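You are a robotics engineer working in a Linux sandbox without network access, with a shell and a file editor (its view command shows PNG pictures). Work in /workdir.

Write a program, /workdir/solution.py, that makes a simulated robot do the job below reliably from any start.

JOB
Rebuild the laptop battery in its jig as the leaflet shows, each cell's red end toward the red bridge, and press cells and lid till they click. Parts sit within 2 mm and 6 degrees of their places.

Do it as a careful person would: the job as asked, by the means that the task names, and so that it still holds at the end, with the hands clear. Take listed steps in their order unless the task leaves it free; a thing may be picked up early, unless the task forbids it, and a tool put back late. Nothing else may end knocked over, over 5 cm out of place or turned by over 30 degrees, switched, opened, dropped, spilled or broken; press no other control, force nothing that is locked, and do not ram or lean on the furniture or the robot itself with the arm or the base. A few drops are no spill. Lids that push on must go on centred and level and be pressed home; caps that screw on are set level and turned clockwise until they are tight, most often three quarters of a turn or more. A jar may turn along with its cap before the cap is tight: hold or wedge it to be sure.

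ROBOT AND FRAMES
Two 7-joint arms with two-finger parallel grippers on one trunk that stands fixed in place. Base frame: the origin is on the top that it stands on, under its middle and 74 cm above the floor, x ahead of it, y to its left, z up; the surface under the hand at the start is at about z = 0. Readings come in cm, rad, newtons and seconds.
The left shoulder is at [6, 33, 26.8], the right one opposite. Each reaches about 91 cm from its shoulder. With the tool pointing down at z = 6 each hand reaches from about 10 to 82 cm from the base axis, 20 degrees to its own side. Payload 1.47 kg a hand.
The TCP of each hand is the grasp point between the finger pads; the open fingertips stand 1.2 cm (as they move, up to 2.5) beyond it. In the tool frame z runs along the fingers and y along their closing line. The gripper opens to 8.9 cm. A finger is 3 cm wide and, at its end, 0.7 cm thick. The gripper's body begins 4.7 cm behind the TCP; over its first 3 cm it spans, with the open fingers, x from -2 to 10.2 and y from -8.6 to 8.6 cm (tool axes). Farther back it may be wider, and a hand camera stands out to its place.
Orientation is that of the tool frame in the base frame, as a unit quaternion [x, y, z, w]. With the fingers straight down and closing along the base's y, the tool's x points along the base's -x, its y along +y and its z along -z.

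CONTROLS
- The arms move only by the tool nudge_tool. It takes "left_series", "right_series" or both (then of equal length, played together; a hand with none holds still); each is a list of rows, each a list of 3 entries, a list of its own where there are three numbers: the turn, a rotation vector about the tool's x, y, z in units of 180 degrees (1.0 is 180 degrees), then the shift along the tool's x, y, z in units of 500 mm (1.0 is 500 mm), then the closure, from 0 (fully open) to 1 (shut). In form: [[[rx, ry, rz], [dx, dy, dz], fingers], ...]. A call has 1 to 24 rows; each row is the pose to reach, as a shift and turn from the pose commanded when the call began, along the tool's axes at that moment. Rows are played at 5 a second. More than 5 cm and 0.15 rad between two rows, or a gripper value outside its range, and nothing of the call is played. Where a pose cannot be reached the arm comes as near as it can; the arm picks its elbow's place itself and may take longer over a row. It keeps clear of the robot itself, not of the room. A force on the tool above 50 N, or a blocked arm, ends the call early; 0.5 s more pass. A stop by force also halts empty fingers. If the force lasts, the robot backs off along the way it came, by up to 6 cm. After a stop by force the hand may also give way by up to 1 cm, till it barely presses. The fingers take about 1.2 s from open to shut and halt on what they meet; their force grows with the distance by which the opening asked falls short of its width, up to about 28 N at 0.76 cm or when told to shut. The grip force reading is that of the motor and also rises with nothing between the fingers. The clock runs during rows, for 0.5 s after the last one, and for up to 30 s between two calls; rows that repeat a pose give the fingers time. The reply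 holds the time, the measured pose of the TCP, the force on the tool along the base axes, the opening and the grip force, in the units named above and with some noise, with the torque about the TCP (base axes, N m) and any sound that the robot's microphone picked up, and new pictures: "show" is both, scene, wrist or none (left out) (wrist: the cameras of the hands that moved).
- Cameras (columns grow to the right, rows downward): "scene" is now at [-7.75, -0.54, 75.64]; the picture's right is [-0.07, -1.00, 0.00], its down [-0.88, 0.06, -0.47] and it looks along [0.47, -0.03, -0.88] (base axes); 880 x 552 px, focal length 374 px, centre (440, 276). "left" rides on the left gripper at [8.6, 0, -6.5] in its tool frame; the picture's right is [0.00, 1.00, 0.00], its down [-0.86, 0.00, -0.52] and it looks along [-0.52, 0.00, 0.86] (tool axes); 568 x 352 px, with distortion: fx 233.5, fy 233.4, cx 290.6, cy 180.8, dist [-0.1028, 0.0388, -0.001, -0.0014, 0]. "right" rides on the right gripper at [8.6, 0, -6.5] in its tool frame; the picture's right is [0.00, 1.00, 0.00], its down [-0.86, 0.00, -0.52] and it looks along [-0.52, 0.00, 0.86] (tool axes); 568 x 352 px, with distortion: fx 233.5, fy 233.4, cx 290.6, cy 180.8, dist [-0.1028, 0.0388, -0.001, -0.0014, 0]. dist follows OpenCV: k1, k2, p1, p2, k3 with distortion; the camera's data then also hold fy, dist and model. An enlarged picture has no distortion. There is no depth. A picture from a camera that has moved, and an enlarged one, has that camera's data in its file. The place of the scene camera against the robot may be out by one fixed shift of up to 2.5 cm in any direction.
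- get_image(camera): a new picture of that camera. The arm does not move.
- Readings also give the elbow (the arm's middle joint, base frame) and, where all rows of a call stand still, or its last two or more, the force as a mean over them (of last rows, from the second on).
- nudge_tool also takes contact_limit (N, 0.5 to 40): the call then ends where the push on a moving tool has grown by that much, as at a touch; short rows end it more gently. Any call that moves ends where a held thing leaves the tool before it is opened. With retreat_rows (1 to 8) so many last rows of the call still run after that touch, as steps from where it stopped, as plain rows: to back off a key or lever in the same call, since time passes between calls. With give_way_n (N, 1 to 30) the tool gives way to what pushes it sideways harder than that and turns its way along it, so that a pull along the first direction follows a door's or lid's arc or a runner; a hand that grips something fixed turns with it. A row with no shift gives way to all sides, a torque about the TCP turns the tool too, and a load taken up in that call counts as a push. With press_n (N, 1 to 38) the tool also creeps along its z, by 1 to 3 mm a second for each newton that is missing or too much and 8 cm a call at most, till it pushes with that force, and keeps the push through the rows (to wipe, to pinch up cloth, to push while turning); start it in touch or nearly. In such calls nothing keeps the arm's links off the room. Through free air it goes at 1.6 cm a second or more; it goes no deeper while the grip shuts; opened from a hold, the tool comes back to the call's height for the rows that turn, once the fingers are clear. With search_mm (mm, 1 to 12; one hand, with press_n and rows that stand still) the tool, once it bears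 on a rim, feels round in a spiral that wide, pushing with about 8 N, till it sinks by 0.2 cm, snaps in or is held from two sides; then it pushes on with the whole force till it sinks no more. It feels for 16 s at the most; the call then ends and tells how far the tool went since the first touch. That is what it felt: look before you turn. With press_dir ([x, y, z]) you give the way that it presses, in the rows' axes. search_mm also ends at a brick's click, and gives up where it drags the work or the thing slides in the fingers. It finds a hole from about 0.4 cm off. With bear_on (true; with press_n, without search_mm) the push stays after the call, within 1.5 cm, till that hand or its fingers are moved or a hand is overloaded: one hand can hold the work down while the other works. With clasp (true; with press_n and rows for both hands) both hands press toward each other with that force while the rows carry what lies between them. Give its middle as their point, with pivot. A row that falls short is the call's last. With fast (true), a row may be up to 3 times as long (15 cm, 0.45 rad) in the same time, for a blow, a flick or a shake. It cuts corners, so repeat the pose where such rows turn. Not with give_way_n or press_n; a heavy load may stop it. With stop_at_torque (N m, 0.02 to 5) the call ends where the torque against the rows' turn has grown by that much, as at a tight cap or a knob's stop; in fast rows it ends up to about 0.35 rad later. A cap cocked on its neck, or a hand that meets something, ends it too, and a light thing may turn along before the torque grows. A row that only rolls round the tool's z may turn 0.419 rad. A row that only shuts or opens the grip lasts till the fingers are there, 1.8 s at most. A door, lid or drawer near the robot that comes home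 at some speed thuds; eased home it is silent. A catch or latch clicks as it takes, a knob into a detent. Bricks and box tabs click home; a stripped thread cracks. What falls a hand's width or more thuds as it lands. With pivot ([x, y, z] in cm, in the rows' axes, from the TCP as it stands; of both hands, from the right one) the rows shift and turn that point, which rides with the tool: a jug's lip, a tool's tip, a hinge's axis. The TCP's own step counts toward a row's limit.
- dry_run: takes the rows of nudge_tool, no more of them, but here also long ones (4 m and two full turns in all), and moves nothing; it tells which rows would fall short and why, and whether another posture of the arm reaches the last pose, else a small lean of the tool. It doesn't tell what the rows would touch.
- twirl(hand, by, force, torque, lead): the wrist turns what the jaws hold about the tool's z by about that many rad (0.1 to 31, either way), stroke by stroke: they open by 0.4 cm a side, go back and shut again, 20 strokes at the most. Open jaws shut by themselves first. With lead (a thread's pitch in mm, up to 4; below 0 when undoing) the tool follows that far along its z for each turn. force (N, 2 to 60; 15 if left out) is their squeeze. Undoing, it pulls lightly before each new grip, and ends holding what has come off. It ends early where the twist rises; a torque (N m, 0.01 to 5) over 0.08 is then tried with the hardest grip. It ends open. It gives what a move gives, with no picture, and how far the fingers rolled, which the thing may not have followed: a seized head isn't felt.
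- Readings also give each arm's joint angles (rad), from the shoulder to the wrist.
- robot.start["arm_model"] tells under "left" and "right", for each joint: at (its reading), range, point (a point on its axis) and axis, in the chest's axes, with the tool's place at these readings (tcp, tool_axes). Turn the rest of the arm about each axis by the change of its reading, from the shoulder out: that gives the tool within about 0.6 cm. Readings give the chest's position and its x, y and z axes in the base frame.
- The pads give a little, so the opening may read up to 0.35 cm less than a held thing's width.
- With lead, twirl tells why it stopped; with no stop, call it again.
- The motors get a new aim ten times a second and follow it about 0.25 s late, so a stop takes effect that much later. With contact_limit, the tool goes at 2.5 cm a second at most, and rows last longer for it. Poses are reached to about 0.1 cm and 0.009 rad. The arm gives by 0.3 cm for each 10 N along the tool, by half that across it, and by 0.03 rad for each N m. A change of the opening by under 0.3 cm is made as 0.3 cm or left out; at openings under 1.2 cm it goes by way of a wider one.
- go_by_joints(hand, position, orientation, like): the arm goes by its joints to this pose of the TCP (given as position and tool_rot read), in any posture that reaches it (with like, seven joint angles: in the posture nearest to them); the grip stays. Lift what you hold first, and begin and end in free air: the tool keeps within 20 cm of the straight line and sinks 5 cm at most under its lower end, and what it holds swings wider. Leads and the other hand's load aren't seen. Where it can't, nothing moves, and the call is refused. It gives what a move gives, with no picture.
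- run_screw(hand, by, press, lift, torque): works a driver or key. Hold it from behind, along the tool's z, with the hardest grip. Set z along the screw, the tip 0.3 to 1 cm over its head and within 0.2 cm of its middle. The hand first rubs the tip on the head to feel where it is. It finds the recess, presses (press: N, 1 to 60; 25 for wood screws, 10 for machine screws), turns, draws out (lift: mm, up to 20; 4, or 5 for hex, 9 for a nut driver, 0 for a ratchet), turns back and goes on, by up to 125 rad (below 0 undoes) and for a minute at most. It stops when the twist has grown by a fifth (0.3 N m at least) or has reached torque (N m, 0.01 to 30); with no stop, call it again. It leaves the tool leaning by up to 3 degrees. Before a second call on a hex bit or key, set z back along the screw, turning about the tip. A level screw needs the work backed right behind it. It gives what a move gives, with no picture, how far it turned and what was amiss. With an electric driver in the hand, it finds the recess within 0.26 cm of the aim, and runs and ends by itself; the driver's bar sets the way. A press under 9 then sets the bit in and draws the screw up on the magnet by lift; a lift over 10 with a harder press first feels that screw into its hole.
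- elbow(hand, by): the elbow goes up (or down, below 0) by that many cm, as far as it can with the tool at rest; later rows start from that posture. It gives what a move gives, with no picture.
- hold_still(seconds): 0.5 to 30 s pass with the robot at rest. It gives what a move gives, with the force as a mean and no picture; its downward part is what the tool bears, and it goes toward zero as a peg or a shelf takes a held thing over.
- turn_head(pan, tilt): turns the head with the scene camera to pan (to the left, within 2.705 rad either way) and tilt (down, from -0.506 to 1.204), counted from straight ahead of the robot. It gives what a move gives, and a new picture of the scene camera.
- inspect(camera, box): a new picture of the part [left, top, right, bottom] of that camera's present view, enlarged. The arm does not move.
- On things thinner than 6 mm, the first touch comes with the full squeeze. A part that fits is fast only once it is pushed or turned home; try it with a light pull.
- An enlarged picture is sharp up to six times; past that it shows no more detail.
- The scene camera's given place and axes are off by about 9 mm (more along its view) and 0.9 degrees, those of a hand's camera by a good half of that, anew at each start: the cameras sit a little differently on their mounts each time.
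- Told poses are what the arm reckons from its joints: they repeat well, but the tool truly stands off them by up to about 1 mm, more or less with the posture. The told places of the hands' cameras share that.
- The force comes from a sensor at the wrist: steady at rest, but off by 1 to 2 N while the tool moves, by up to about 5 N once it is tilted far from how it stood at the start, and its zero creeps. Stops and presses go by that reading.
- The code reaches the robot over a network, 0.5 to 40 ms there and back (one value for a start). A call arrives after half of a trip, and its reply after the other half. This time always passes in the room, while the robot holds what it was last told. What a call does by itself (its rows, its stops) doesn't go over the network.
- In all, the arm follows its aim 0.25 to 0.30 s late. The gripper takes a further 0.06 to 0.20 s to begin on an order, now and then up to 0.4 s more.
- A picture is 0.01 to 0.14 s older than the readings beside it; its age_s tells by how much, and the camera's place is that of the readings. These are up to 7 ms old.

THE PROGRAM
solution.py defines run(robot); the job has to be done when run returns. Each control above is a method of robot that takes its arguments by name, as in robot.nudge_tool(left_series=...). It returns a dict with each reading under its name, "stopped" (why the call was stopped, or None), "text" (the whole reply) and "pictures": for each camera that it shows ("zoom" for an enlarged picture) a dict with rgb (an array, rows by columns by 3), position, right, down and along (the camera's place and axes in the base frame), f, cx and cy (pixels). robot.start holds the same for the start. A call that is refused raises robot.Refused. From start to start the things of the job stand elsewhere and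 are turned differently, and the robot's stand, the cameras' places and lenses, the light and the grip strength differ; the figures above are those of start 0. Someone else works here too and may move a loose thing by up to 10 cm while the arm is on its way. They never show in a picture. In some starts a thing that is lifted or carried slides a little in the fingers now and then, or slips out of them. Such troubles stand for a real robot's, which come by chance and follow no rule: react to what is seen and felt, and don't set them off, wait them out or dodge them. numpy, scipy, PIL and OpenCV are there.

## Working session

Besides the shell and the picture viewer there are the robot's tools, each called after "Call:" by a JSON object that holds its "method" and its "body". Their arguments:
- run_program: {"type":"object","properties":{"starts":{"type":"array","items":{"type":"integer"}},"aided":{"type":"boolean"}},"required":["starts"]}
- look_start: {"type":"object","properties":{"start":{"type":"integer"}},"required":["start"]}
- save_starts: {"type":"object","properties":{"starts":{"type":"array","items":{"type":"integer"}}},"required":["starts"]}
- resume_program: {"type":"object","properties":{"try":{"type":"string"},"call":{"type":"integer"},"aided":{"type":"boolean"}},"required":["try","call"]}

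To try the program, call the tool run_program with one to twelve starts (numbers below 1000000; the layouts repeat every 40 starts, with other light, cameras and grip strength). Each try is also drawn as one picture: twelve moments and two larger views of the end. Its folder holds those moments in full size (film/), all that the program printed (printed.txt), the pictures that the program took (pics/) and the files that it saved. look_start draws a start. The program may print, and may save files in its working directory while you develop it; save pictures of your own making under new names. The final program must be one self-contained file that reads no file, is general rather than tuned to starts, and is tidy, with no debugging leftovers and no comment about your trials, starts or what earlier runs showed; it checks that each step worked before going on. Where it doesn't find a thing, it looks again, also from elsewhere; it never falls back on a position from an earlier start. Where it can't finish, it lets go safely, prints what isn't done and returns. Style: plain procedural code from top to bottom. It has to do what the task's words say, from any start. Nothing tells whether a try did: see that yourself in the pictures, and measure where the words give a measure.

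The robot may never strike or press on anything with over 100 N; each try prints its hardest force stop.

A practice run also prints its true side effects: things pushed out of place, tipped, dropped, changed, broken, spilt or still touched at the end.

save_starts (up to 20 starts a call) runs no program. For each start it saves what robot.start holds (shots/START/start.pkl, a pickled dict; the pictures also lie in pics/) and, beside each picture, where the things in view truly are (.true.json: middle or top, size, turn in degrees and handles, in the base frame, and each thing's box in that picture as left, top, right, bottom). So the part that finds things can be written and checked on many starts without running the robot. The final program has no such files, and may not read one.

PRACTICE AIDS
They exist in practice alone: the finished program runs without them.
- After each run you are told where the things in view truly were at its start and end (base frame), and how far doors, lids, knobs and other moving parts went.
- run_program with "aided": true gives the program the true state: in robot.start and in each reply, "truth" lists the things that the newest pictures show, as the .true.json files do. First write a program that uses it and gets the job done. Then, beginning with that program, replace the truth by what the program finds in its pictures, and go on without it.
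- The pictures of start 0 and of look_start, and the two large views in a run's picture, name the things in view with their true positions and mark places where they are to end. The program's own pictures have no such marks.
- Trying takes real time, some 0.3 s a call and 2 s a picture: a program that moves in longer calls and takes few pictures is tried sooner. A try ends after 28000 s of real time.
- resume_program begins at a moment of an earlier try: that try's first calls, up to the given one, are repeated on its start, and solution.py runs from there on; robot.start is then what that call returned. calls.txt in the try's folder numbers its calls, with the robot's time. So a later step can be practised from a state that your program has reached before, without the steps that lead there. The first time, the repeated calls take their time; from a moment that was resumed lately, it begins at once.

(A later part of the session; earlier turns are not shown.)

```bash
cd /workdir && ls && wc -l src/*.py dev/*.py && cat src/a_geo.py src/b_parts.py
```

```text
__pycache__
dev
pics
runs
shots
solution.py
src
start0
view
   70 src/a_geo.py
   73 src/b_parts.py
  198 src/c_arm.py
  118 src/d_see.py
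   81 src/e_look.py
  147 src/f_bench.py
  195 src/g_take.py
  151 src/h_seat.py
   55 dev/ba.py
  132 dev/base.py
   18 dev/carve.py
   34 dev/debug.py
   35 dev/kin.py
   20 dev/m2.py
   11 dev/m3.py
   64 dev/meas.py
   12 dev/mont.py
   20 dev/off.py
   17 dev/t1.py
   22 dev/t2.py
   18 dev/t3.py
   38 dev/t4.py
   20 dev/t5.py
   54 dev/t6.py
   16 dev/t7.py
    9 dev/t8.py
    8 dev/t9.py
   11 dev/v.py
   63 dev/x1.py
   20 dev/x2.py
   23 dev/x3.py
   32 dev/x4.py
   46 dev/xlib.py
   11 dev/zm.py
 1842 total
"""Rebuilds the laptop battery in its jig: board, four bridges, six cells, lid.

Lengths are in cm and poses are 4 x 4 matrices in the robot's base frame.
The jig's x runs along the shell toward the red end and its y toward the far row.
"""
from itertools import product
from types import SimpleNamespace as Record

import cv2
import numpy as np
from numpy.linalg import inv, norm
from scipy.spatial.transform import Rotation

now = Record()  # what is known of the robot and the bench at present


class Trouble(Exception):
    """A step did not work."""


# ---------------------------------------------------------------- geometry

def frame(place=(0, 0, 0), axes=np.eye(3)):
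    pose = np.eye(4)
    pose[:3, :3], pose[:3, 3] = axes, place
    return pose


def shift(x, y, z):
    return frame((x, y, z))


def turn(axis, degrees):
    return frame(axes=Rotation.from_euler(axis, degrees, degrees=True).as_matrix())


def twist(step):
    """The pose for six numbers: a shift and a rotation vector."""
    return frame(step[:3], Rotation.from_rotvec(step[3:]).as_matrix())


def between(start, end):
    """The six numbers that lead from one pose to another, in the axes of the first."""
    step = inv(start) @ end
    return np.r_[step[:3, 3], Rotation.from_matrix(step[:3, :3]).as_rotvec()]


def put(pose, points):
    return np.asarray(points, float) @ pose[:3, :3].T + pose[:3, 3]


def unit(vectors):
    return vectors / np.maximum(norm(vectors, axis=-1, keepdims=True), 1e-9)


def heading(vector):
    return np.degrees(np.arctan2(vector[1], vector[0]))


def box(xs, ys, zs):
    return np.array(list(product(xs, ys, zs)), float)


def rod(radius, xs):
    around = np.linspace(0, 2 * np.pi, 32, endpoint=False)
    return np.array([(x, radius * np.cos(a), radius * np.sin(a)) for x in xs for a in around])


DOWN = turn('y', 180)

# ---------------------------------------------------------------- the things
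# A shape is a list of convex pieces (colour, corners) about the thing's middle, turned as it sits in the jig.
# Its last piece is the one to look for first.

ROWS = (1.75, -1.75)
MARKS = ([('pink', box((x - a, x + a), (y - b, y + b), [1.6]))
          for x in (7.7, .7, -6.3) for y in ROWS for a, b in ((.46, .11), (.11, .46))]
         + [('white', box((x - .46, x + .46), (y - .11, y + .11), [1.6])) for x in (3.5, -3.5, -10.5) for y in ROWS])
CLAMPS = ([('orange', box((x - 1.18, x + 1.18), (y - .4, y + .4), (1.4, 1.8))) for x in (-10, 10) for y in (-3.44, 3.44)]
          + [('orange', box((x - .5, x + .5), (-1.49, 1.49), (1.4, 1.8))) for x in (-13.04, 13.04)])
WALLS = ([box((-12.3, 12.3), (y, 1.04 * y), (1.6, 2.6)) for y in (-2.7, 2.7)]
         + [box((x, 1.01 * x), (-2.8, 2.8), (1.6, 2.6)) for x in (-12.2, 12.2)]
         + [box((-12.5, 12.5), (y, 1.07 * y), (1.4, 2)) for y in (-2.8, 2.8)]
         + [box((x, 1.016 * x), (-3, 3), (1.4, 2)) for x in (-12.3, 12.3)]
         + [box((-12.2, 8.9), (y, 1.6 * y), (1.6, 2.45)) for y in (-.5, .5)])
JIG = Record(name='jig', shape=MARKS + CLAMPS, rests=[0], slack=(2, 2, 2, .02, .02, .1))


def faces(closing, middle, width, span, heights, lowest=None):
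    """Two faces to grip, across the thing's x or y, with points spread over them.

    The fingertips stay above lowest, so that they clear the shell. Faces without it are
    only for fetching the thing; the other hand then takes it over.
    """
    axes = shift(*middle) @ turn('z', 90 if closing == 'x' else 0)
    points = put(axes, box(np.arange(-span, span + .01, .1), [0], np.arange(heights[0], heights[1] + .01, .1)))
    return Record(axes=axes, width=width, points=points, lowest=lowest, final=lowest is not None)


def bridge(name, colour):
    top = box((-.09, .09), (-2.65, 2.65), [.9])
    return Record(
        name=name, shape=[(colour, np.r_[box((-.2, .2), (-2.65, 2.65), (low, .43)), top]) for low in (.38, -.9)],
        grips=[faces('x', (0, 0, 0), .4, 2.6, (-.9, .4), -.15), faces('y', (0, 0, 0), 5.3, .2, (-.9, .9))],
        rests=[0, 90], twins=[turn('z', 0), turn('z', 180)], slack=(1, 1, 1, .2, .2, .3),
        hover=1.5, drop=.45, clicks=False, presses=[(0, 0, .9)])


# rests: the ways it may lie, as turns about its y; twins: turns that leave it the same; slack: how far
# a first guess of its pose may be out; hover: the height over its seat at which it is sighted;
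# drop: the height from which it finds its seat by itself; presses: where it is pushed home.
BOARD = Record(
    name='board',
    shape=[('green', np.r_[box((-1.06, 1.06), (-2.3, 2.3), (-.925, -.765)), box((-.9, .9), (-2.46, 2.46), (-.925, -.765))]),
           ('yellow', box((-.15, .75), (-1.3, 1.3), (-.765, .925)))],
    grips=[faces('x', (.3, 0, 0), .9, 1.3, (-.7, .9), .1), faces('y', (.3, 0, 0), 2.6, .4, (-.7, .9), .1),
           faces('y', (0, 0, -.85), 4.9, .9, (0, 0))],
    rests=range(0, 360, 45), twins=[np.eye(4)], slack=(1, 1, 1, .5, .5, .5),
    hover=1.4, drop=.4, clicks=False, presses=[(.3, 0, .925)])
RED, BLUE, WHITE = bridge('red bridge', 'red'), bridge('blue bridge', 'blue'), bridge('white bridge', 'cream')
CELL = Record(
    name='cell', shape=[('green', rod(.9, (-3.24, 2.26))), ('red', rod(.9, (2.26, 3.08)))],
    grips=[faces('y', (0, 0, 0), 1.8, 3.2, (0, 0), -.6), faces('x', (0, 0, 0), 6.5, .5, (-.5, .5))],
    rests=[0], twins=[turn('x', angle) for angle in range(0, 360, 15)], slack=(1, 1, 1, .001, .3, .3),
    hover=2.2, drop=1.1, clicks=True, presses=[(0, 0, .9)])
LID = Record(
    name='lid', shape=[('grey', box((-12.5, 12.5), (-3, 3), (-.85, .85))), ('white', box((-8, 4), (-2.1, 2.1), [.85]))],
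    grips=[faces('y', (0, 0, 0), 6, 4, (-.8, .8), -.4)],
    rests=[0], twins=[np.eye(4)], slack=(1, 1, 1, .1, .1, .2),
    hover=2.2, drop=.45, clicks=True, presses=[(0, 0, .85), (8.5, 0, .85), (-9.5, 0, .85)])

# The leaflet's order, and each seat in the jig's frame.
STEPS = ([(BOARD, shift(10.9, 0, 2.55)), (RED, shift(9.1, 0, 2.55)), (BLUE, shift(-11.9, 0, 2.55))]
         + [(WHITE, shift(x, 0, 2.55)) for x in (2.1, -4.9)]
         + [(CELL, shift(x, y, 2.55)) for y in ROWS for x in (5.6, -1.4, -8.4)]
         + [(LID, shift(0, 0, 2.85))])


def bounds(part, margin=0):
    corners = np.vstack([corners for _, corners in part.shape])
    return box(*zip(corners.min(0) - margin, corners.max(0) + margin))
```

```bash
cd /workdir && cat src/c_arm.py src/d_see.py
```

```text
# ---------------------------------------------------------------- the arms

SIDE = {'left': 1, 'right': -1}
OTHER = {'left': 'right', 'right': 'left'}
UPPER, FORE, WRIST = np.array([[5.25, 0, 29.3], [-7.75, 0, 34.25], [-7.6, 0, 24.68]])
FLIP = np.diag([-1., -1, 1])
LOWEST, HIGHEST = np.array([[-2.8, -1.8, -2.8, .5, -2.8, -1.4, -2.75], [2.8, 1.8, 2.8, 3, 2.8, 2.8, 2.75]])
OPEN = 8.9
# Balls that cover an arm: link, x, outward y and z in the link's axes, radius.
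BALLS = np.array([
    (0, 0, 0, -8, 5), (0, 0, 2, 0, 5), (1, 0, -8, 0, 5), (1, 0, -8, 8, 5), (1, 0, -7, 14, 5), (1, 0, 0, 16, 5),
    (2, 0, 0, 22, 5.5), (2, 5.25, -2, 29.3, 5.5), (3, 0, 8.5, 0, 6), (3, -4.25, 8, 5.7, 6), (3, -7.75, 6, 9.7, 6),
    (3, -7.75, 0, 14.7, 5.5), (4, 0, 0, -11.5, 5), (4, 0, -6, -6.5, 4.5), (4, 0, -6, 0, 4.5), (5, 0, 0, 0, 4.5),
    (5, -7.6, 0, -3.5, 4.5), (5, -7.6, 0, 2.5, 4.5), (6, 0, 0, -14, 4.5), (6, 0, 2.3, -8.5, 3.7),
    (6, 0, -2.3, -8.5, 3.7), (6, 8.6, 0, -7.5, 2.8), (6, 6.5, 0, -12, 2.5)])
POSTS = np.array([(0, 0, z, 5) for z in range(0, 75, 6)] + [(6, y, z, 5) for y in (-33, 33) for z in (0, 5, 10, 15)])


def call(control, **arguments):
    reply = getattr(now.robot, control)(**arguments)
    now.readings.update(reply)
    now.clicks += sum(line.startswith('heard') and ('snap' in line or 'click' in line) for line in reply['text'].splitlines())
    return reply


def tool(hand):
    return frame(now.readings[hand + '_position'], Rotation.from_quat(now.readings[hand + '_tool_rot']).as_matrix())


def joints(hand):
    return np.array(now.readings[hand + '_joint angles'], float)


def gap(hand):
    return now.readings[hand + '_finger_gap']


def tip(opening):
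    """How far the fingertips stand beyond the TCP."""
    return np.sqrt(5.5 ** 2 - (opening / 2 - .9) ** 2) - 3


def spins(axis, angles):
    return Rotation.from_rotvec(np.outer(angles, np.eye(3)['xyz'.index(axis)])).as_matrix()


def links(hand, q):
    """Axes and origins of the seven links for many postures. The last link is the tool."""
    axes, total = [], np.eye(3)
    for index, angles in enumerate(np.atleast_2d(q).T):
        total = total @ (spins('y', angles) if index % 2 else spins('z', -SIDE[hand] * angles))
        axes.append(total)
    axes[6] = axes[6] @ FLIP
    shoulder = np.tile([6, 33 * SIDE[hand], 26.8], (len(total), 1))
    elbow = shoulder + axes[2] @ UPPER
    wrist = elbow + axes[3] @ FORE
    return np.stack(axes, 1), np.stack([shoulder] * 3 + [elbow, wrist, wrist, wrist + axes[5] @ WRIST], 1)


def postures(hand, pose):
    """Joint angles that reach a pose, one set for each of many angles of the last joint."""
    q7 = np.arange(LOWEST[6] + .01, HIGHEST[6], .03)
    sixth = pose[:3, :3] @ FLIP @ spins('z', -q7)
    span = pose[:3, 3] - sixth @ WRIST - (6, 33 * SIDE[hand], 26.8)
    found = []
    with np.errstate(invalid='ignore', divide='ignore'):
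        bend = np.arccos(((span ** 2).sum(1) - UPPER @ UPPER - FORE @ FORE) / (2 * norm(UPPER) * norm(FORE)))
        q4 = np.nan_to_num(bend + np.arctan2(UPPER[0], UPPER[2]) - np.arctan2(FORE[0], FORE[2]))
        local = spins('y', -q4) @ UPPER + FORE
        across, along = (span * sixth[:, :, 0]).sum(1), (span * sixth[:, :, 2]).sum(1)
        for branch, sign in product((1, -1), (1, -1)):
            angle = np.arctan2(across, along) + branch * np.arccos(local[:, 2] / np.hypot(across, along))
            z = np.sin(angle)[:, None] * sixth[:, :, 0] + np.cos(angle)[:, None] * sixth[:, :, 2]
            x = (span - local[:, 2:] * z) / local[:, :1]
            fourth = np.stack([x, np.cross(z, x), z], -1)
            third, rest = fourth @ spins('y', -q4), fourth.transpose(0, 2, 1) @ sixth
            found.append(np.c_[np.arctan2(sign * third[:, 1, 2], sign * third[:, 0, 2]), sign * np.arccos(third[:, 2, 2]),
                               np.arctan2(sign * third[:, 2, 1], -sign * third[:, 2, 0]), q4,
                               np.arctan2(-rest[:, 0, 1], rest[:, 1, 1]), np.arctan2(-rest[:, 2, 0], rest[:, 2, 2]), q7])
        q = np.vstack(found) * np.resize([-SIDE[hand], 1], 7)
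        return q[((q > LOWEST) & (q < HIGHEST)).all(1)]


def balls(hand, q, opening):
    """Centres and radii of the balls that cover the arm, the fingers and what they hold."""
    table = np.r_[BALLS * (1, 1, SIDE[hand], 1, 1),
                  [(6, 0, side * (opening / 2 + 2), -3.5, 2.2) for side in (1, -1)],
                  [(6, side * now.load[hand], 0, 1, 2 if now.load[hand] else 0) for side in (1, -1)],
                  [(6, 0, side * opening / 2, tip(opening) - 1.4, 1.4) for side in (1, -1)]]
    axes, origins = links(hand, q)
    link = table[:, 0].astype(int)
    return origins[:, link] + np.einsum('nbij,bj->nbi', axes[:, link], table[:, 1:4]), table[:, 4]


def clearance(hand, q, opening, low=False):
    """The least distance of the arm from the room, the other arm and what lies on the bench.

    With low, the fingers are free to go down among the things.
    """
    centres, radii = balls(hand, q, opening)
    others, other_radii = balls(OTHER[hand], joints(OTHER[hand]), gap(OTHER[hand]))
    fixed = np.r_[POSTS, np.c_[others[0], other_radii]]
    apart = norm(centres[:, 8:, None] - fixed[:, :3], axis=3) - fixed[:, 3]
    x, y, z = np.moveaxis(centres, -1, 0)
    foot, right, left = now.leaflet
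    room = np.min([now.wall - y, now.back - x, z - (2 if low else 3),
                   np.max([.93 * (foot + .4 * z - x), right - y, y - left, z - 27], 0)], 0)
    room[:, 8:] = np.minimum(room[:, 8:], apart.min(2))
    return (room - radii)[:, :-4 if low else None].min(1)


def best_posture(hand, pose, opening, low=False, like=None):
    """The easiest posture for a pose and how awkward it is; infinitely so if there is none."""
    q = postures(hand, pose)
    if not len(q):
        return None, np.inf
    near_limit = np.maximum(.3 - np.minimum(q - LOWEST, HIGHEST - q), 0)
    cost = q ** 2 @ (.3, 0, 1, 0, 1, 0, 0) + 15 * (near_limit ** 2).sum(1) + .05 * ((q - joints(hand)) ** 2).sum(1)
    if like is not None:
        cost = 4 * ((q - like) ** 2).sum(1)
    easiest = np.argsort(cost)[:50]
    room = clearance(hand, q[easiest], opening, low)
    cost = cost[easiest] + np.where(room < 0, np.inf, .3 * np.maximum(3 - room, 0) ** 2)
    return q[easiest[cost.argmin()]], cost.min()


def route(hand, goal):
    """Postures to go through so that the whole way is clear: straight if it can be, else by a detour."""
    start = joints(hand)
    needed = min(2.5, clearance(hand, [start, goal], gap(hand)).min() - .5)
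    swerves = np.random.default_rng(0).normal(size=(300, 7)) * np.linspace(0, 1, 300)[:, None]
    for via in np.clip((start + goal) / 2 + swerves, LOWEST, HIGHEST):
        if clearance(hand, np.r_[np.linspace(start, via, 20), np.linspace(via, goal, 20)], gap(hand)).min() > needed:
            if np.allclose(via, (start + goal) / 2) and abs(goal - start).max() < 1.5:
                return [goal]
            return [via, goal]
    raise Trouble(f'the {hand} arm has no clear way')


def travel(hand, pose, like=None):
    """A long move by the joints, from free air to free air."""
    goal, cost = best_posture(hand, pose, gap(hand), like=like)
    if cost == np.inf:
        raise Trouble(f'the {hand} arm cannot get there')
    for q in route(hand, goal):
        axes, origins = links(hand, q)
        try:
            reply = call('go_by_joints', hand=hand, position=origins[0, 6].tolist(), like=q.tolist(),
                         orientation=Rotation.from_matrix(axes[0, 6]).as_quat().tolist())
        except now.robot.Refused as refusal:
            raise Trouble(f'the {hand} arm refused a move: {refusal}')
        now.aimed[hand] = tool(hand) if reply['stopped'] else frame(origins[0, 6], axes[0, 6])
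        if reply['stopped']:
            raise Trouble(f'the {hand} arm {reply["stopped"]}')


def move(hand, pose, opening=None, stride=3., rest=0, **options):
    """A short straight move, in rows of at most stride cm, with the fingers at the given opening."""
    if opening is not None:
        now.closure[hand] = float(np.clip(1 - opening / OPEN, 0, 1))
    start = now.aimed[hand]
    step = between(start, pose)
    count = int(min(max(norm(step[:3]) / stride, norm(step[3:]) / .13) + 1, 24 - rest))
    parts = np.r_[np.arange(1, count + 1) / count, np.ones(rest)]
    rows = [[(part * step[3:] / np.pi).tolist(), (part * step[:3] / 50).tolist(), now.closure[hand]] for part in parts]
    reply = call('nudge_tool', **{hand + '_series': rows}, **options)
    if reply['stopped']:
        done = between(start, tool(hand))[:3] @ step[:3] / max(step[:3] @ step[:3], 1e-6)
        pose = start @ twist(np.clip(done, 0, 1) * step)
    now.aimed[hand] = pose if norm(between(pose, tool(hand))[:3]) < 1.5 else tool(hand)
    return reply


def grip(hand, opening):
    """Sets the fingers; an opening of 0 squeezes."""
    now.closure[hand] = float(np.clip(1 - opening / OPEN, 0, 1))
    return call('nudge_tool', **{hand + '_series': [[[0, 0, 0], [0, 0, 0], now.closure[hand]]] * 2})

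def rise(hand):
    """Takes the hand straight up into free air."""
    if tool(hand)[2, 3] < 10.5:
        move(hand, shift(0, 0, 11 - now.aimed[hand][2, 3]) @ now.aimed[hand])


def park(hand):
    """Takes the arm out of the other's way and out of the head camera's view."""
    pose = shift(33, 31 * SIDE[hand], 30) @ turn('z', 90 * SIDE[hand]) @ DOWN
    if norm(between(pose, tool(hand))) > .5:
        rise(hand)
        travel(hand, pose)


def easiest(hand, choices, low=False):
    """Of (pose, penalty) pairs, the index of the one that suits the arm best, and its cost."""
    costs = [best_posture(hand, pose, gap(hand), low)[1] + penalty for pose, penalty in choices]
    return int(np.argmin(costs)), min(costs)


# ---------------------------------------------------------------- seeing

def likeness(rgb, colour):
    """How much each pixel has the colour, from 0 to 1. Ratios of channels keep shadows out of it."""
    r, g, b = np.moveaxis(np.log(rgb + 6), -1, 0)
    value, low, high = {
        'green': (g - np.maximum(r, b), .03, .25),
        'red': (r - np.maximum(g, b) - np.maximum(g - b - .2, 0), .38, .68),
        'pink': (r - np.maximum(g, b), .05, .35),
        'yellow': (g - b - 2 * np.maximum(r - g - .3, 0) - 2 * np.maximum(g - r, 0), .25, .6),
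        'orange': (np.minimum(r - g, g - b), .15, .45),
        'blue': (b - g, .3, .55),
        'white': (g - 2 * np.maximum(abs(r - g) - .1, 0) - 2 * np.maximum(b - g - .05, 0), 3.9, 5.4),
        'cream': (np.minimum(g, 5) + 5 * np.minimum(g - b, .14) - 4 * np.maximum(abs(r - g) - .06, 0), 4.45, 5.65),
        'grey': (-np.hypot(r - g, b - g), -.3, -.1),
        'mat': (np.minimum(b - r, 3 * (b - g)), .1, .3),
    }[colour]
    return np.clip((value - low) / (high - low), 0, 1)


def project(view, points):
    """Pixels of points that are given in the camera's axes."""
    return view.f * points[..., :2] / np.maximum(points[..., 2:], .1) + view.centre


def sample(view, pixels):
    return cv2.remap(view.rgb, pixels.astype(np.float32), None, cv2.INTER_LINEAR, borderMode=cv2.BORDER_REPLICATE)


def hidden(view, points, screens):
    """Which points lie behind one of the screens: (pose, boxes)."""
    behind = np.zeros(len(points), bool)
    for pose, boxes in screens:
        low, high = np.min(boxes, 1)[:, None] - .04, np.max(boxes, 1)[:, None] + .04
        eye = put(inv(pose), view.pose[:3, 3])
        rays = put(inv(pose), points) - eye + 1e-9
        near, far = np.sort([(low - eye) / rays, (high - eye) / rays], 0)
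        behind |= ((near.max(2) < far.min(2)) & (near.max(2) < 1) & (far.min(2) > 0)).any(0)
    return behind


def outline(view, corners):
    """Points all round a convex piece as the camera sees it, with the outward direction in the picture."""
    pixels = project(view, corners)
    first = cv2.convexHull(pixels.astype(np.float32), returnPoints=False).ravel()
    second = np.roll(first, -1)
    counts = np.ceil(norm(corners[second] - corners[first], axis=1) / .2 - .01).astype(int)
    counts = np.maximum(counts, np.minimum(3, norm(pixels[second] - pixels[first], axis=1) // 4).astype(int))
    first, second = np.repeat(first, counts), np.repeat(second, counts)
    part = np.concatenate([(np.arange(n) + 1) / (n + 1) for n in counts])[:, None]
    return corners[first] * (1 - part) + corners[second] * part, unit(pixels[second] - pixels[first])[:, ::-1] * (1, -1)


def edges(view, shape, pose, reach, screens):
    """Looks for the colour's edge within reach of each visible outline point.

    Gives the points in the camera's axes, the normals of the planes of sight through the edges,
    and whether an edge was there at all.
    """
    found = []
    for colour, corners in shape:
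        points, out = outline(view, put(inv(view.pose) @ pose, corners))
        pixels = project(view, points)
        inside = ((pixels > 3) & (pixels < np.array(view.rgb.shape[1::-1]) - 4)).all(1) & (points[:, 2] > 1)
        keep = inside & ~hidden(view, put(view.pose, points), screens)
        if not keep.any():
            continue
        points, out, pixels = points[keep], out[keep], pixels[keep]
        span = max(reach * view.f / points[:, 2].mean(), 2.5)
        pitch = max(span / 16, .8)
        steps = pitch * np.arange(-np.ceil(span / pitch) - 4, np.ceil(span / pitch) + 5)
        rgb = sample(view, pixels[:, None] + out[:, None] * steps[:, None])
        drop = cv2.filter2D(likeness(rgb, colour), -1, np.array([[1, 1, .5, 0, -.5, -1, -1]]) / 2.5)[:, 4:-4]
        best = (drop * (1 - .4 * abs(steps[4:-4]) / span)).argmax(1)
        rows, window = np.arange(len(best))[:, None], best[:, None] + np.arange(1, 8)
        change = ((rgb[rows, window + 1] - rgb[rows, window - 1]) ** 2).sum(2) * np.hanning(11)[2:-2] + 1e-6
        offset = (change ** 2 * steps[window]).sum(1) / (change ** 2).sum(1)
        slope = (((pixels - view.centre) * out).sum(1) + offset) / view.f
        found.append(np.c_[points, unit(np.c_[out, -slope]), drop[rows[:, 0], best] > .28])
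    found = np.vstack(found + [np.zeros((0, 7))])
    return found[:, :3], found[:, 3:6], found[:, 6]


def fit(views, shape, guess, slack, reaches=(.6, .4, .25, .15, .1, .1), screens=(), mount=None):
    """Moves a shape until its outlines lie on the colour edges of the pictures.

    slack tells how far the guess may be out: three lengths and three angles in the thing's axes.
    Gives the pose and the share of the outline that is confirmed. With a mount (the camera's pose
    in the tool), that is adjusted too, in place.
    """
    pose, share = guess, 0
    stiffness = .05 / np.r_[slack, [1] * 3 + [.02] * 3 if mount is not None else [1e-6] * 6]
    for reach in reaches:
        slopes, misses, weights, grains = [], [], [], []
        for view in views:
            points, normals, there = edges(view, shape, pose, reach, list(screens) + view.screens)
            to_thing = inv(pose) @ view.pose
            turned = normals @ to_thing[:3, :3].T
            slopes.append(np.c_[turned, np.cross(put(to_thing, points), turned), -normals, -np.cross(points, normals)])
            misses.append((points * normals).sum(1))
            grains.append(points[:, 2] / view.f)
            weights.append(there)
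        slopes, misses, weights, grains = map(np.concatenate, (slopes, misses, weights, grains))
        if weights.sum() < 8:
            return guess, 0
        step, strayed = np.zeros(12), np.r_[between(guess, pose), np.zeros(6)]
        for scale in (1, .5, .25, .15):
            trust = weights / (1 + ((misses + slopes @ step) / np.maximum(scale * reach, grains / 2)) ** 2) ** 2
            step = -np.linalg.solve(slopes.T * trust @ slopes + np.diag(stiffness ** 2),
                                    slopes.T * trust @ misses + stiffness ** 2 * strayed)
        pose = pose @ twist(step[:6])
        share = np.mean(weights * (abs(misses + slopes @ step) < np.maximum(.06, 1.2 * grains)))
        if mount is not None:
            mount[:] = mount @ twist(step[6:])
            for view in views:
                view.pose = view.tool @ mount
    return pose, share
```

```bash
cd /workdir && cat src/e_look.py src/f_bench.py
```

```text
def camera_pose(picture):
    axes = np.array([picture['right'], picture['down'], picture['along']], float).T
    return frame(picture['position'], Rotation.from_matrix(axes).as_matrix())


def fingers(pose, opening):
    """The fingers of a tool as a screen."""
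    end = tip(opening)
    return pose, [box(xs, side * (opening / 2 + np.array(ys)), zs) for side in (1, -1)
                  for xs, ys, zs in (((-1.5, 1.5), (.03, .75), (-3, end)), ((-1.5, 1.5), (.3, 1.6), (-5, end - 1.7)))]


def look(camera, points):
    """An enlarged picture that shows the points, with the camera's place corrected."""
    lens = now.lens[camera]
    carrier = now.head if camera == 'scene' else tool(camera)
    seen = put(inv(carrier @ now.mount[camera]), points)
    slopes = np.clip(seen[:, :2] / np.maximum(seen[:, 2:], .1), -1.3, 1.3)
    pixels = lens.centre + lens.f * slopes * (1 + lens.bulge * (slopes ** 2).sum(1, keepdims=True))
    low, high = np.clip([pixels.min(0), pixels.max(0)], 0, lens.size)
    half = lens.size / 2 * np.clip(((high - low) / lens.size).max(), 1 / 6, .99)
    middle = np.clip((low + high) / 2, half, lens.size - half)
    picture = call('inspect', camera=camera, box=[int(x) for x in np.r_[middle - half, middle + half]])['pictures']['zoom']
    carrier = frame(carrier[:3, 3], (camera_pose(picture) @ inv(lens.mount))[:3, :3])
    return Record(rgb=cv2.GaussianBlur(picture['rgb'].astype(np.float32), (0, 0), .7) * lens.balance,
                  tool=carrier, pose=carrier @ now.mount[camera],
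                  f=picture['f'], centre=np.array([picture['cx'], picture['cy']]) - .5,
                  screens=[] if camera == 'scene' else [fingers(carrier, gap(camera))])


def aim(hand, target, distance, yaw, lean=0):
    """The tool pose from which the hand's camera looks at a target. With a lean of 31 it looks straight down."""
    attitude = turn('z', yaw) @ turn('y', lean) @ DOWN
    return shift(*(target - put(attitude @ now.mount[hand], (0, 0, distance)))) @ attitude


def overlook(hand, target, distance):
    """Brings the hand's camera over a target, as nearly straight above it as the arm likes."""
    choices = [(aim(hand, target, distance, yaw, lean), abs(lean - 30) / 8)
               for lean in (30, 5, -20) for yaw in range(0, 360, 30)]
    rise(hand)
    travel(hand, choices[easiest(hand, choices)[0]][0])


def ground(view, pixels, height):
    """Where the lines of sight through pixels meet a level plane."""
    rays = np.c_[(pixels - view.centre) / view.f, np.ones(len(pixels))] @ view.pose[:3, :3].T
    return view.pose[:3, 3] + rays * (height - view.pose[2, 3]) / np.minimum(rays[:, 2:], -.01)


def level(pose):
    return shift(*pose[:3, 3]) @ turn('z', heading(pose[:3, 0]))


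def spot(views, part, height=1.7):
    """Where the first picture shows such a part: (share of its outline confirmed in all, pose), the surest first."""
    view, (colour, key) = views[0], part.shape[-1]
    _, _, stats, centres = cv2.connectedComponentsWithStats((likeness(view.rgb, colour) > .5).astype(np.uint8))
    places = ground(view, centres[1:], height)
    grains = put(inv(view.pose), places)[:, 2] / view.f
    sizes = np.hypot(stats[1:, 2], stats[1:, 3]) * grains / norm(np.ptp(key, axis=0))
    areas = stats[1:, 4] * grains ** 2 / np.ptp(key, axis=0).max()
    yaws = np.array([turn('z', yaw) for yaw in range(0, 360, 4)])
    found = []
    for place in places[(sizes > .5) & (sizes < 1.8) & (areas > .12) & (abs(places[:, :2] - (30, 0)) < (40, 68)).all(1)]:
        fits = []
        for rest in part.rests:
            guesses = shift(*place) @ yaws @ turn('y', rest) @ shift(*-key.mean(0))
            seen, score = inv(view.pose) @ guesses, 0
            for tint, corners in part.shape:
                probes = np.vstack([corners.mean(0) + (corners - corners.mean(0)) * (a, b, .3) for a, b in ((.8, .3), (.3, .8))])
                pixels = project(view, probes @ seen[:, :3, :3].transpose(0, 2, 1) + seen[:, None, :3, 3])
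                score = score + likeness(sample(view, pixels), tint).mean(1)
            best = (score + np.roll(score, 1) + np.roll(score, -1)).argmax()
            for guess in guesses[[best, best - len(yaws) // 2]]:
                pose, share = fit(views, part.shape, guess, part.slack, (1, .6, .4, .25, .15))
                fits.append((share, pose))
        found.append(max(fits, key=lambda pair: pair[0]))
    return sorted(found, key=lambda pair: -pair[0])


# ---------------------------------------------------------------- getting to know the bench

BENCH = box((0, 80), (-65, 70), [0])


def begin(robot):
    now.robot, now.readings = robot, dict(robot.start)
    now.clicks, now.done, now.places, now.holding = 0, [], {}, None
    now.closure = {hand: float(np.clip(1 - gap(hand) / OPEN, 0, 1)) for hand in SIDE}
    now.aimed = {hand: tool(hand) for hand in SIDE}
    now.load = {hand: 0 for hand in SIDE}
    now.head = camera_pose(robot.start['pictures']['scene'])
    now.lens, now.mount = {}, {}
    for camera, picture in robot.start['pictures'].items():
        now.mount[camera] = inv(now.head if camera == 'scene' else tool(camera)) @ camera_pose(picture)
        now.lens[camera] = Record(mount=now.mount[camera].copy(), f=picture['f'], bulge=.8 * picture.get('dist', [0])[0],
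                                  centre=np.array([picture['cx'], picture['cy']]), balance=np.ones(3, np.float32),
                                  size=np.array(picture['rgb'].shape[1::-1]))


def measure_room(view, margin):
    """The walls stand at the mat's edges, and the leaflet where the mat is hidden short of its far edge."""
    mat = cv2.morphologyEx((likeness(view.rgb, 'mat') > .5).astype(np.uint8), cv2.MORPH_OPEN, np.ones((5, 5)))
    _, labels, stats, _ = cv2.connectedComponentsWithStats(mat)
    x, y, _ = ground(view, np.argwhere(labels == 1 + stats[1:, 4].argmax())[:, ::-1], 0).T
    now.wall, now.back = np.percentile(y, 99.9) - margin, np.percentile(x, 99.9) - margin
    strips = np.arange(y.min(), y.max() - 1)
    ends = np.array([x[abs(y - strip) < .7].max(initial=0) for strip in strips])
    feet = np.arange(now.back - 35, now.back - 8, .25)
    foot = np.median(ends[abs(ends - feet[(abs(ends - feet[:, None]) < 1.2).sum(1).argmax()]) < 1.2])
    covered = strips[cv2.medianBlur((abs(ends - foot) < 1.8).astype(np.uint8), 7).ravel() > 0]
    now.leaflet = (foot - margin, covered.min() - margin, covered.max() + margin)


def balance_colours(camera, view, jig):
    """The jig's plate is a neutral grey."""
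    plate = put(inv(view.pose) @ jig, box(np.linspace(-13, 13, 27), (-4.4, 4.4), [1.4]))
    rgb = sample(view, project(view, plate)[None])[0]
    rgb = rgb[np.argsort(rgb[:, 1])[10:35]]
    now.lens[camera].balance *= np.median(rgb[:, 1:2] / rgb, 0)


def sight_jig(camera, area):
    view = look(camera, area)
    share, pose = (spot([view], JIG) + [(0, None)])[0]
    if share < .25:
        raise Trouble(f'the {camera} camera does not see the jig')
    return view, pose


def calibrate(hand):
    """Finds the jig, and how the camera sits on the hand, from views with the hand turned and shifted."""
    views = []
    for along, yaw, distance in ((0, 180, 30), (-7, 180, 22), (7, 180, 22), (0, 90, 26), (0, 0, 24)):
        travel(hand, aim(hand, put(now.jig, (along, 0, 1.6)), distance, yaw * SIDE[hand]))
        if views:
            views.append(look(hand, put(now.jig, bounds(JIG, 1.5))))
        else:
            view, pose = sight_jig(hand, put(now.jig, bounds(JIG, 6)))
            balance_colours(hand, view, pose)
            views, now.jig = [view], level(pose)
    for reaches in ((1.5, 1, 1, .6, .4), (.4, .25, .15, .1, .1)):
        guess = shift(0, 0, -now.jig[2, 3]) @ level(now.jig)
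        now.jig, share = fit(views, JIG.shape, guess, (2, 2, .002, 1e-4, 1e-4, .1), reaches, [(guess, WALLS)], now.mount[hand])
    if share < .5:
        raise Trouble(f'the {hand} camera could not be calibrated')
    park(hand)


def get_bearings():
    """Finds the room and the jig, and brings the three cameras into agreement."""
    measure_room(look('scene', BENCH), 3)
    for hand in SIDE:
        park(hand)
    view, seen = sight_jig('scene', box((10, 50), (-35, 30), [0]))
    balance_colours('scene', view, seen)
    now.jig = level(seen)
    for hand in SIDE:
        calibrate(hand)
    now.mount['scene'] = inv(now.head) @ now.jig @ inv(level(seen)) @ view.pose
    measure_room(look('scene', BENCH), .3)


def is_loose(part, pose):
    return all(kind is not part or norm((now.jig @ seat - pose)[:3, 3]) > 1.5 for kind, seat in now.done)


def survey(parts):
    """Notes where the head camera sees each kind of part."""
    for hand in SIDE:
        park(hand)
    views = [look('scene', box(xs, ys, [0])) for xs in ((2, 36), (27, 62)) for ys in ((-56, 4), (-4, 56))]
    for part in parts:
        places = now.places[part.name] = []
        for share, pose in sorted((pair for view in views for pair in spot([view], part)), key=lambda pair: -pair[0]):
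            if share > .3 and is_loose(part, pose) and all(norm(pose[:2, 3] - place[:2]) > 1.5 for place in places):
                places.append(np.r_[pose[:2, 3], 1.5])


def places_to_look(part):
    """First where the part was seen, then where the head camera sees it now, then all over the mat."""
    for fresh in (False, True):
        if fresh:
            survey({kind.name: kind for kind, _ in STEPS[len(now.done):]}.values())
        while now.places.get(part.name):
            yield now.places[part.name].pop(0)
    start = (20, 40, 0) if part is CELL else (35, -20, 0)
    yield from sorted(box((17, 33, 47), np.arange(now.wall - 12, -50, -17), [1.5]), key=lambda place: norm(place - start))


def hand_for(place):
    """The nearer hand, unless the place is too close to its base."""
    near, far = sorted(SIDE, key=lambda hand: norm(place[:2] - (6, 33 * SIDE[hand])))
    return far if norm(place[:2] - (6, 33 * SIDE[near])) < 19 and norm(place[:2] - (6, 33 * SIDE[far])) < 68 else near


def make_way(hand, place):
    """Parks the other arm if it is near where this one is to work."""
    centres, _ = balls(OTHER[hand], joints(OTHER[hand]), OPEN)
    if norm(centres[0, 8:, :2] - place[:2], axis=1).min() < 24 or place[1] * SIDE[hand] < 0:
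        park(OTHER[hand])


def find(part):
    """Gives the hand that is to fetch a loose part, the part's pose and the picture of it from above."""
    for place in places_to_look(part):
        for _ in range(3):
            hand = hand_for(place)
            make_way(hand, place)
            try:
                overlook(hand, place, 30 if part is LID else 23)
            except Trouble:
                break
            view = look(hand, place + box((-1, 1), (-1, 1), [0]) * (14 if part is LID else 6))
            poses = [pose for share, pose in spot([view], part) if share > .5 and is_loose(part, pose)]
            if not poses:
                view = look(hand, place + box((-15, 15), (-15, 15), [0]))
                poses = [pose for share, pose in spot([view], part) if share > .4 and is_loose(part, pose)]
            if not poses:
                break
            pose = min(poses, key=lambda pose: norm(pose[:3, 3] - place))
            if norm(pose[:2, 3] - place[:2]) < 3.5:
                return hand, pose, view
            place = np.r_[pose[:2, 3], 1.5]
    raise Trouble(f'no {part.name} is to be seen')
```

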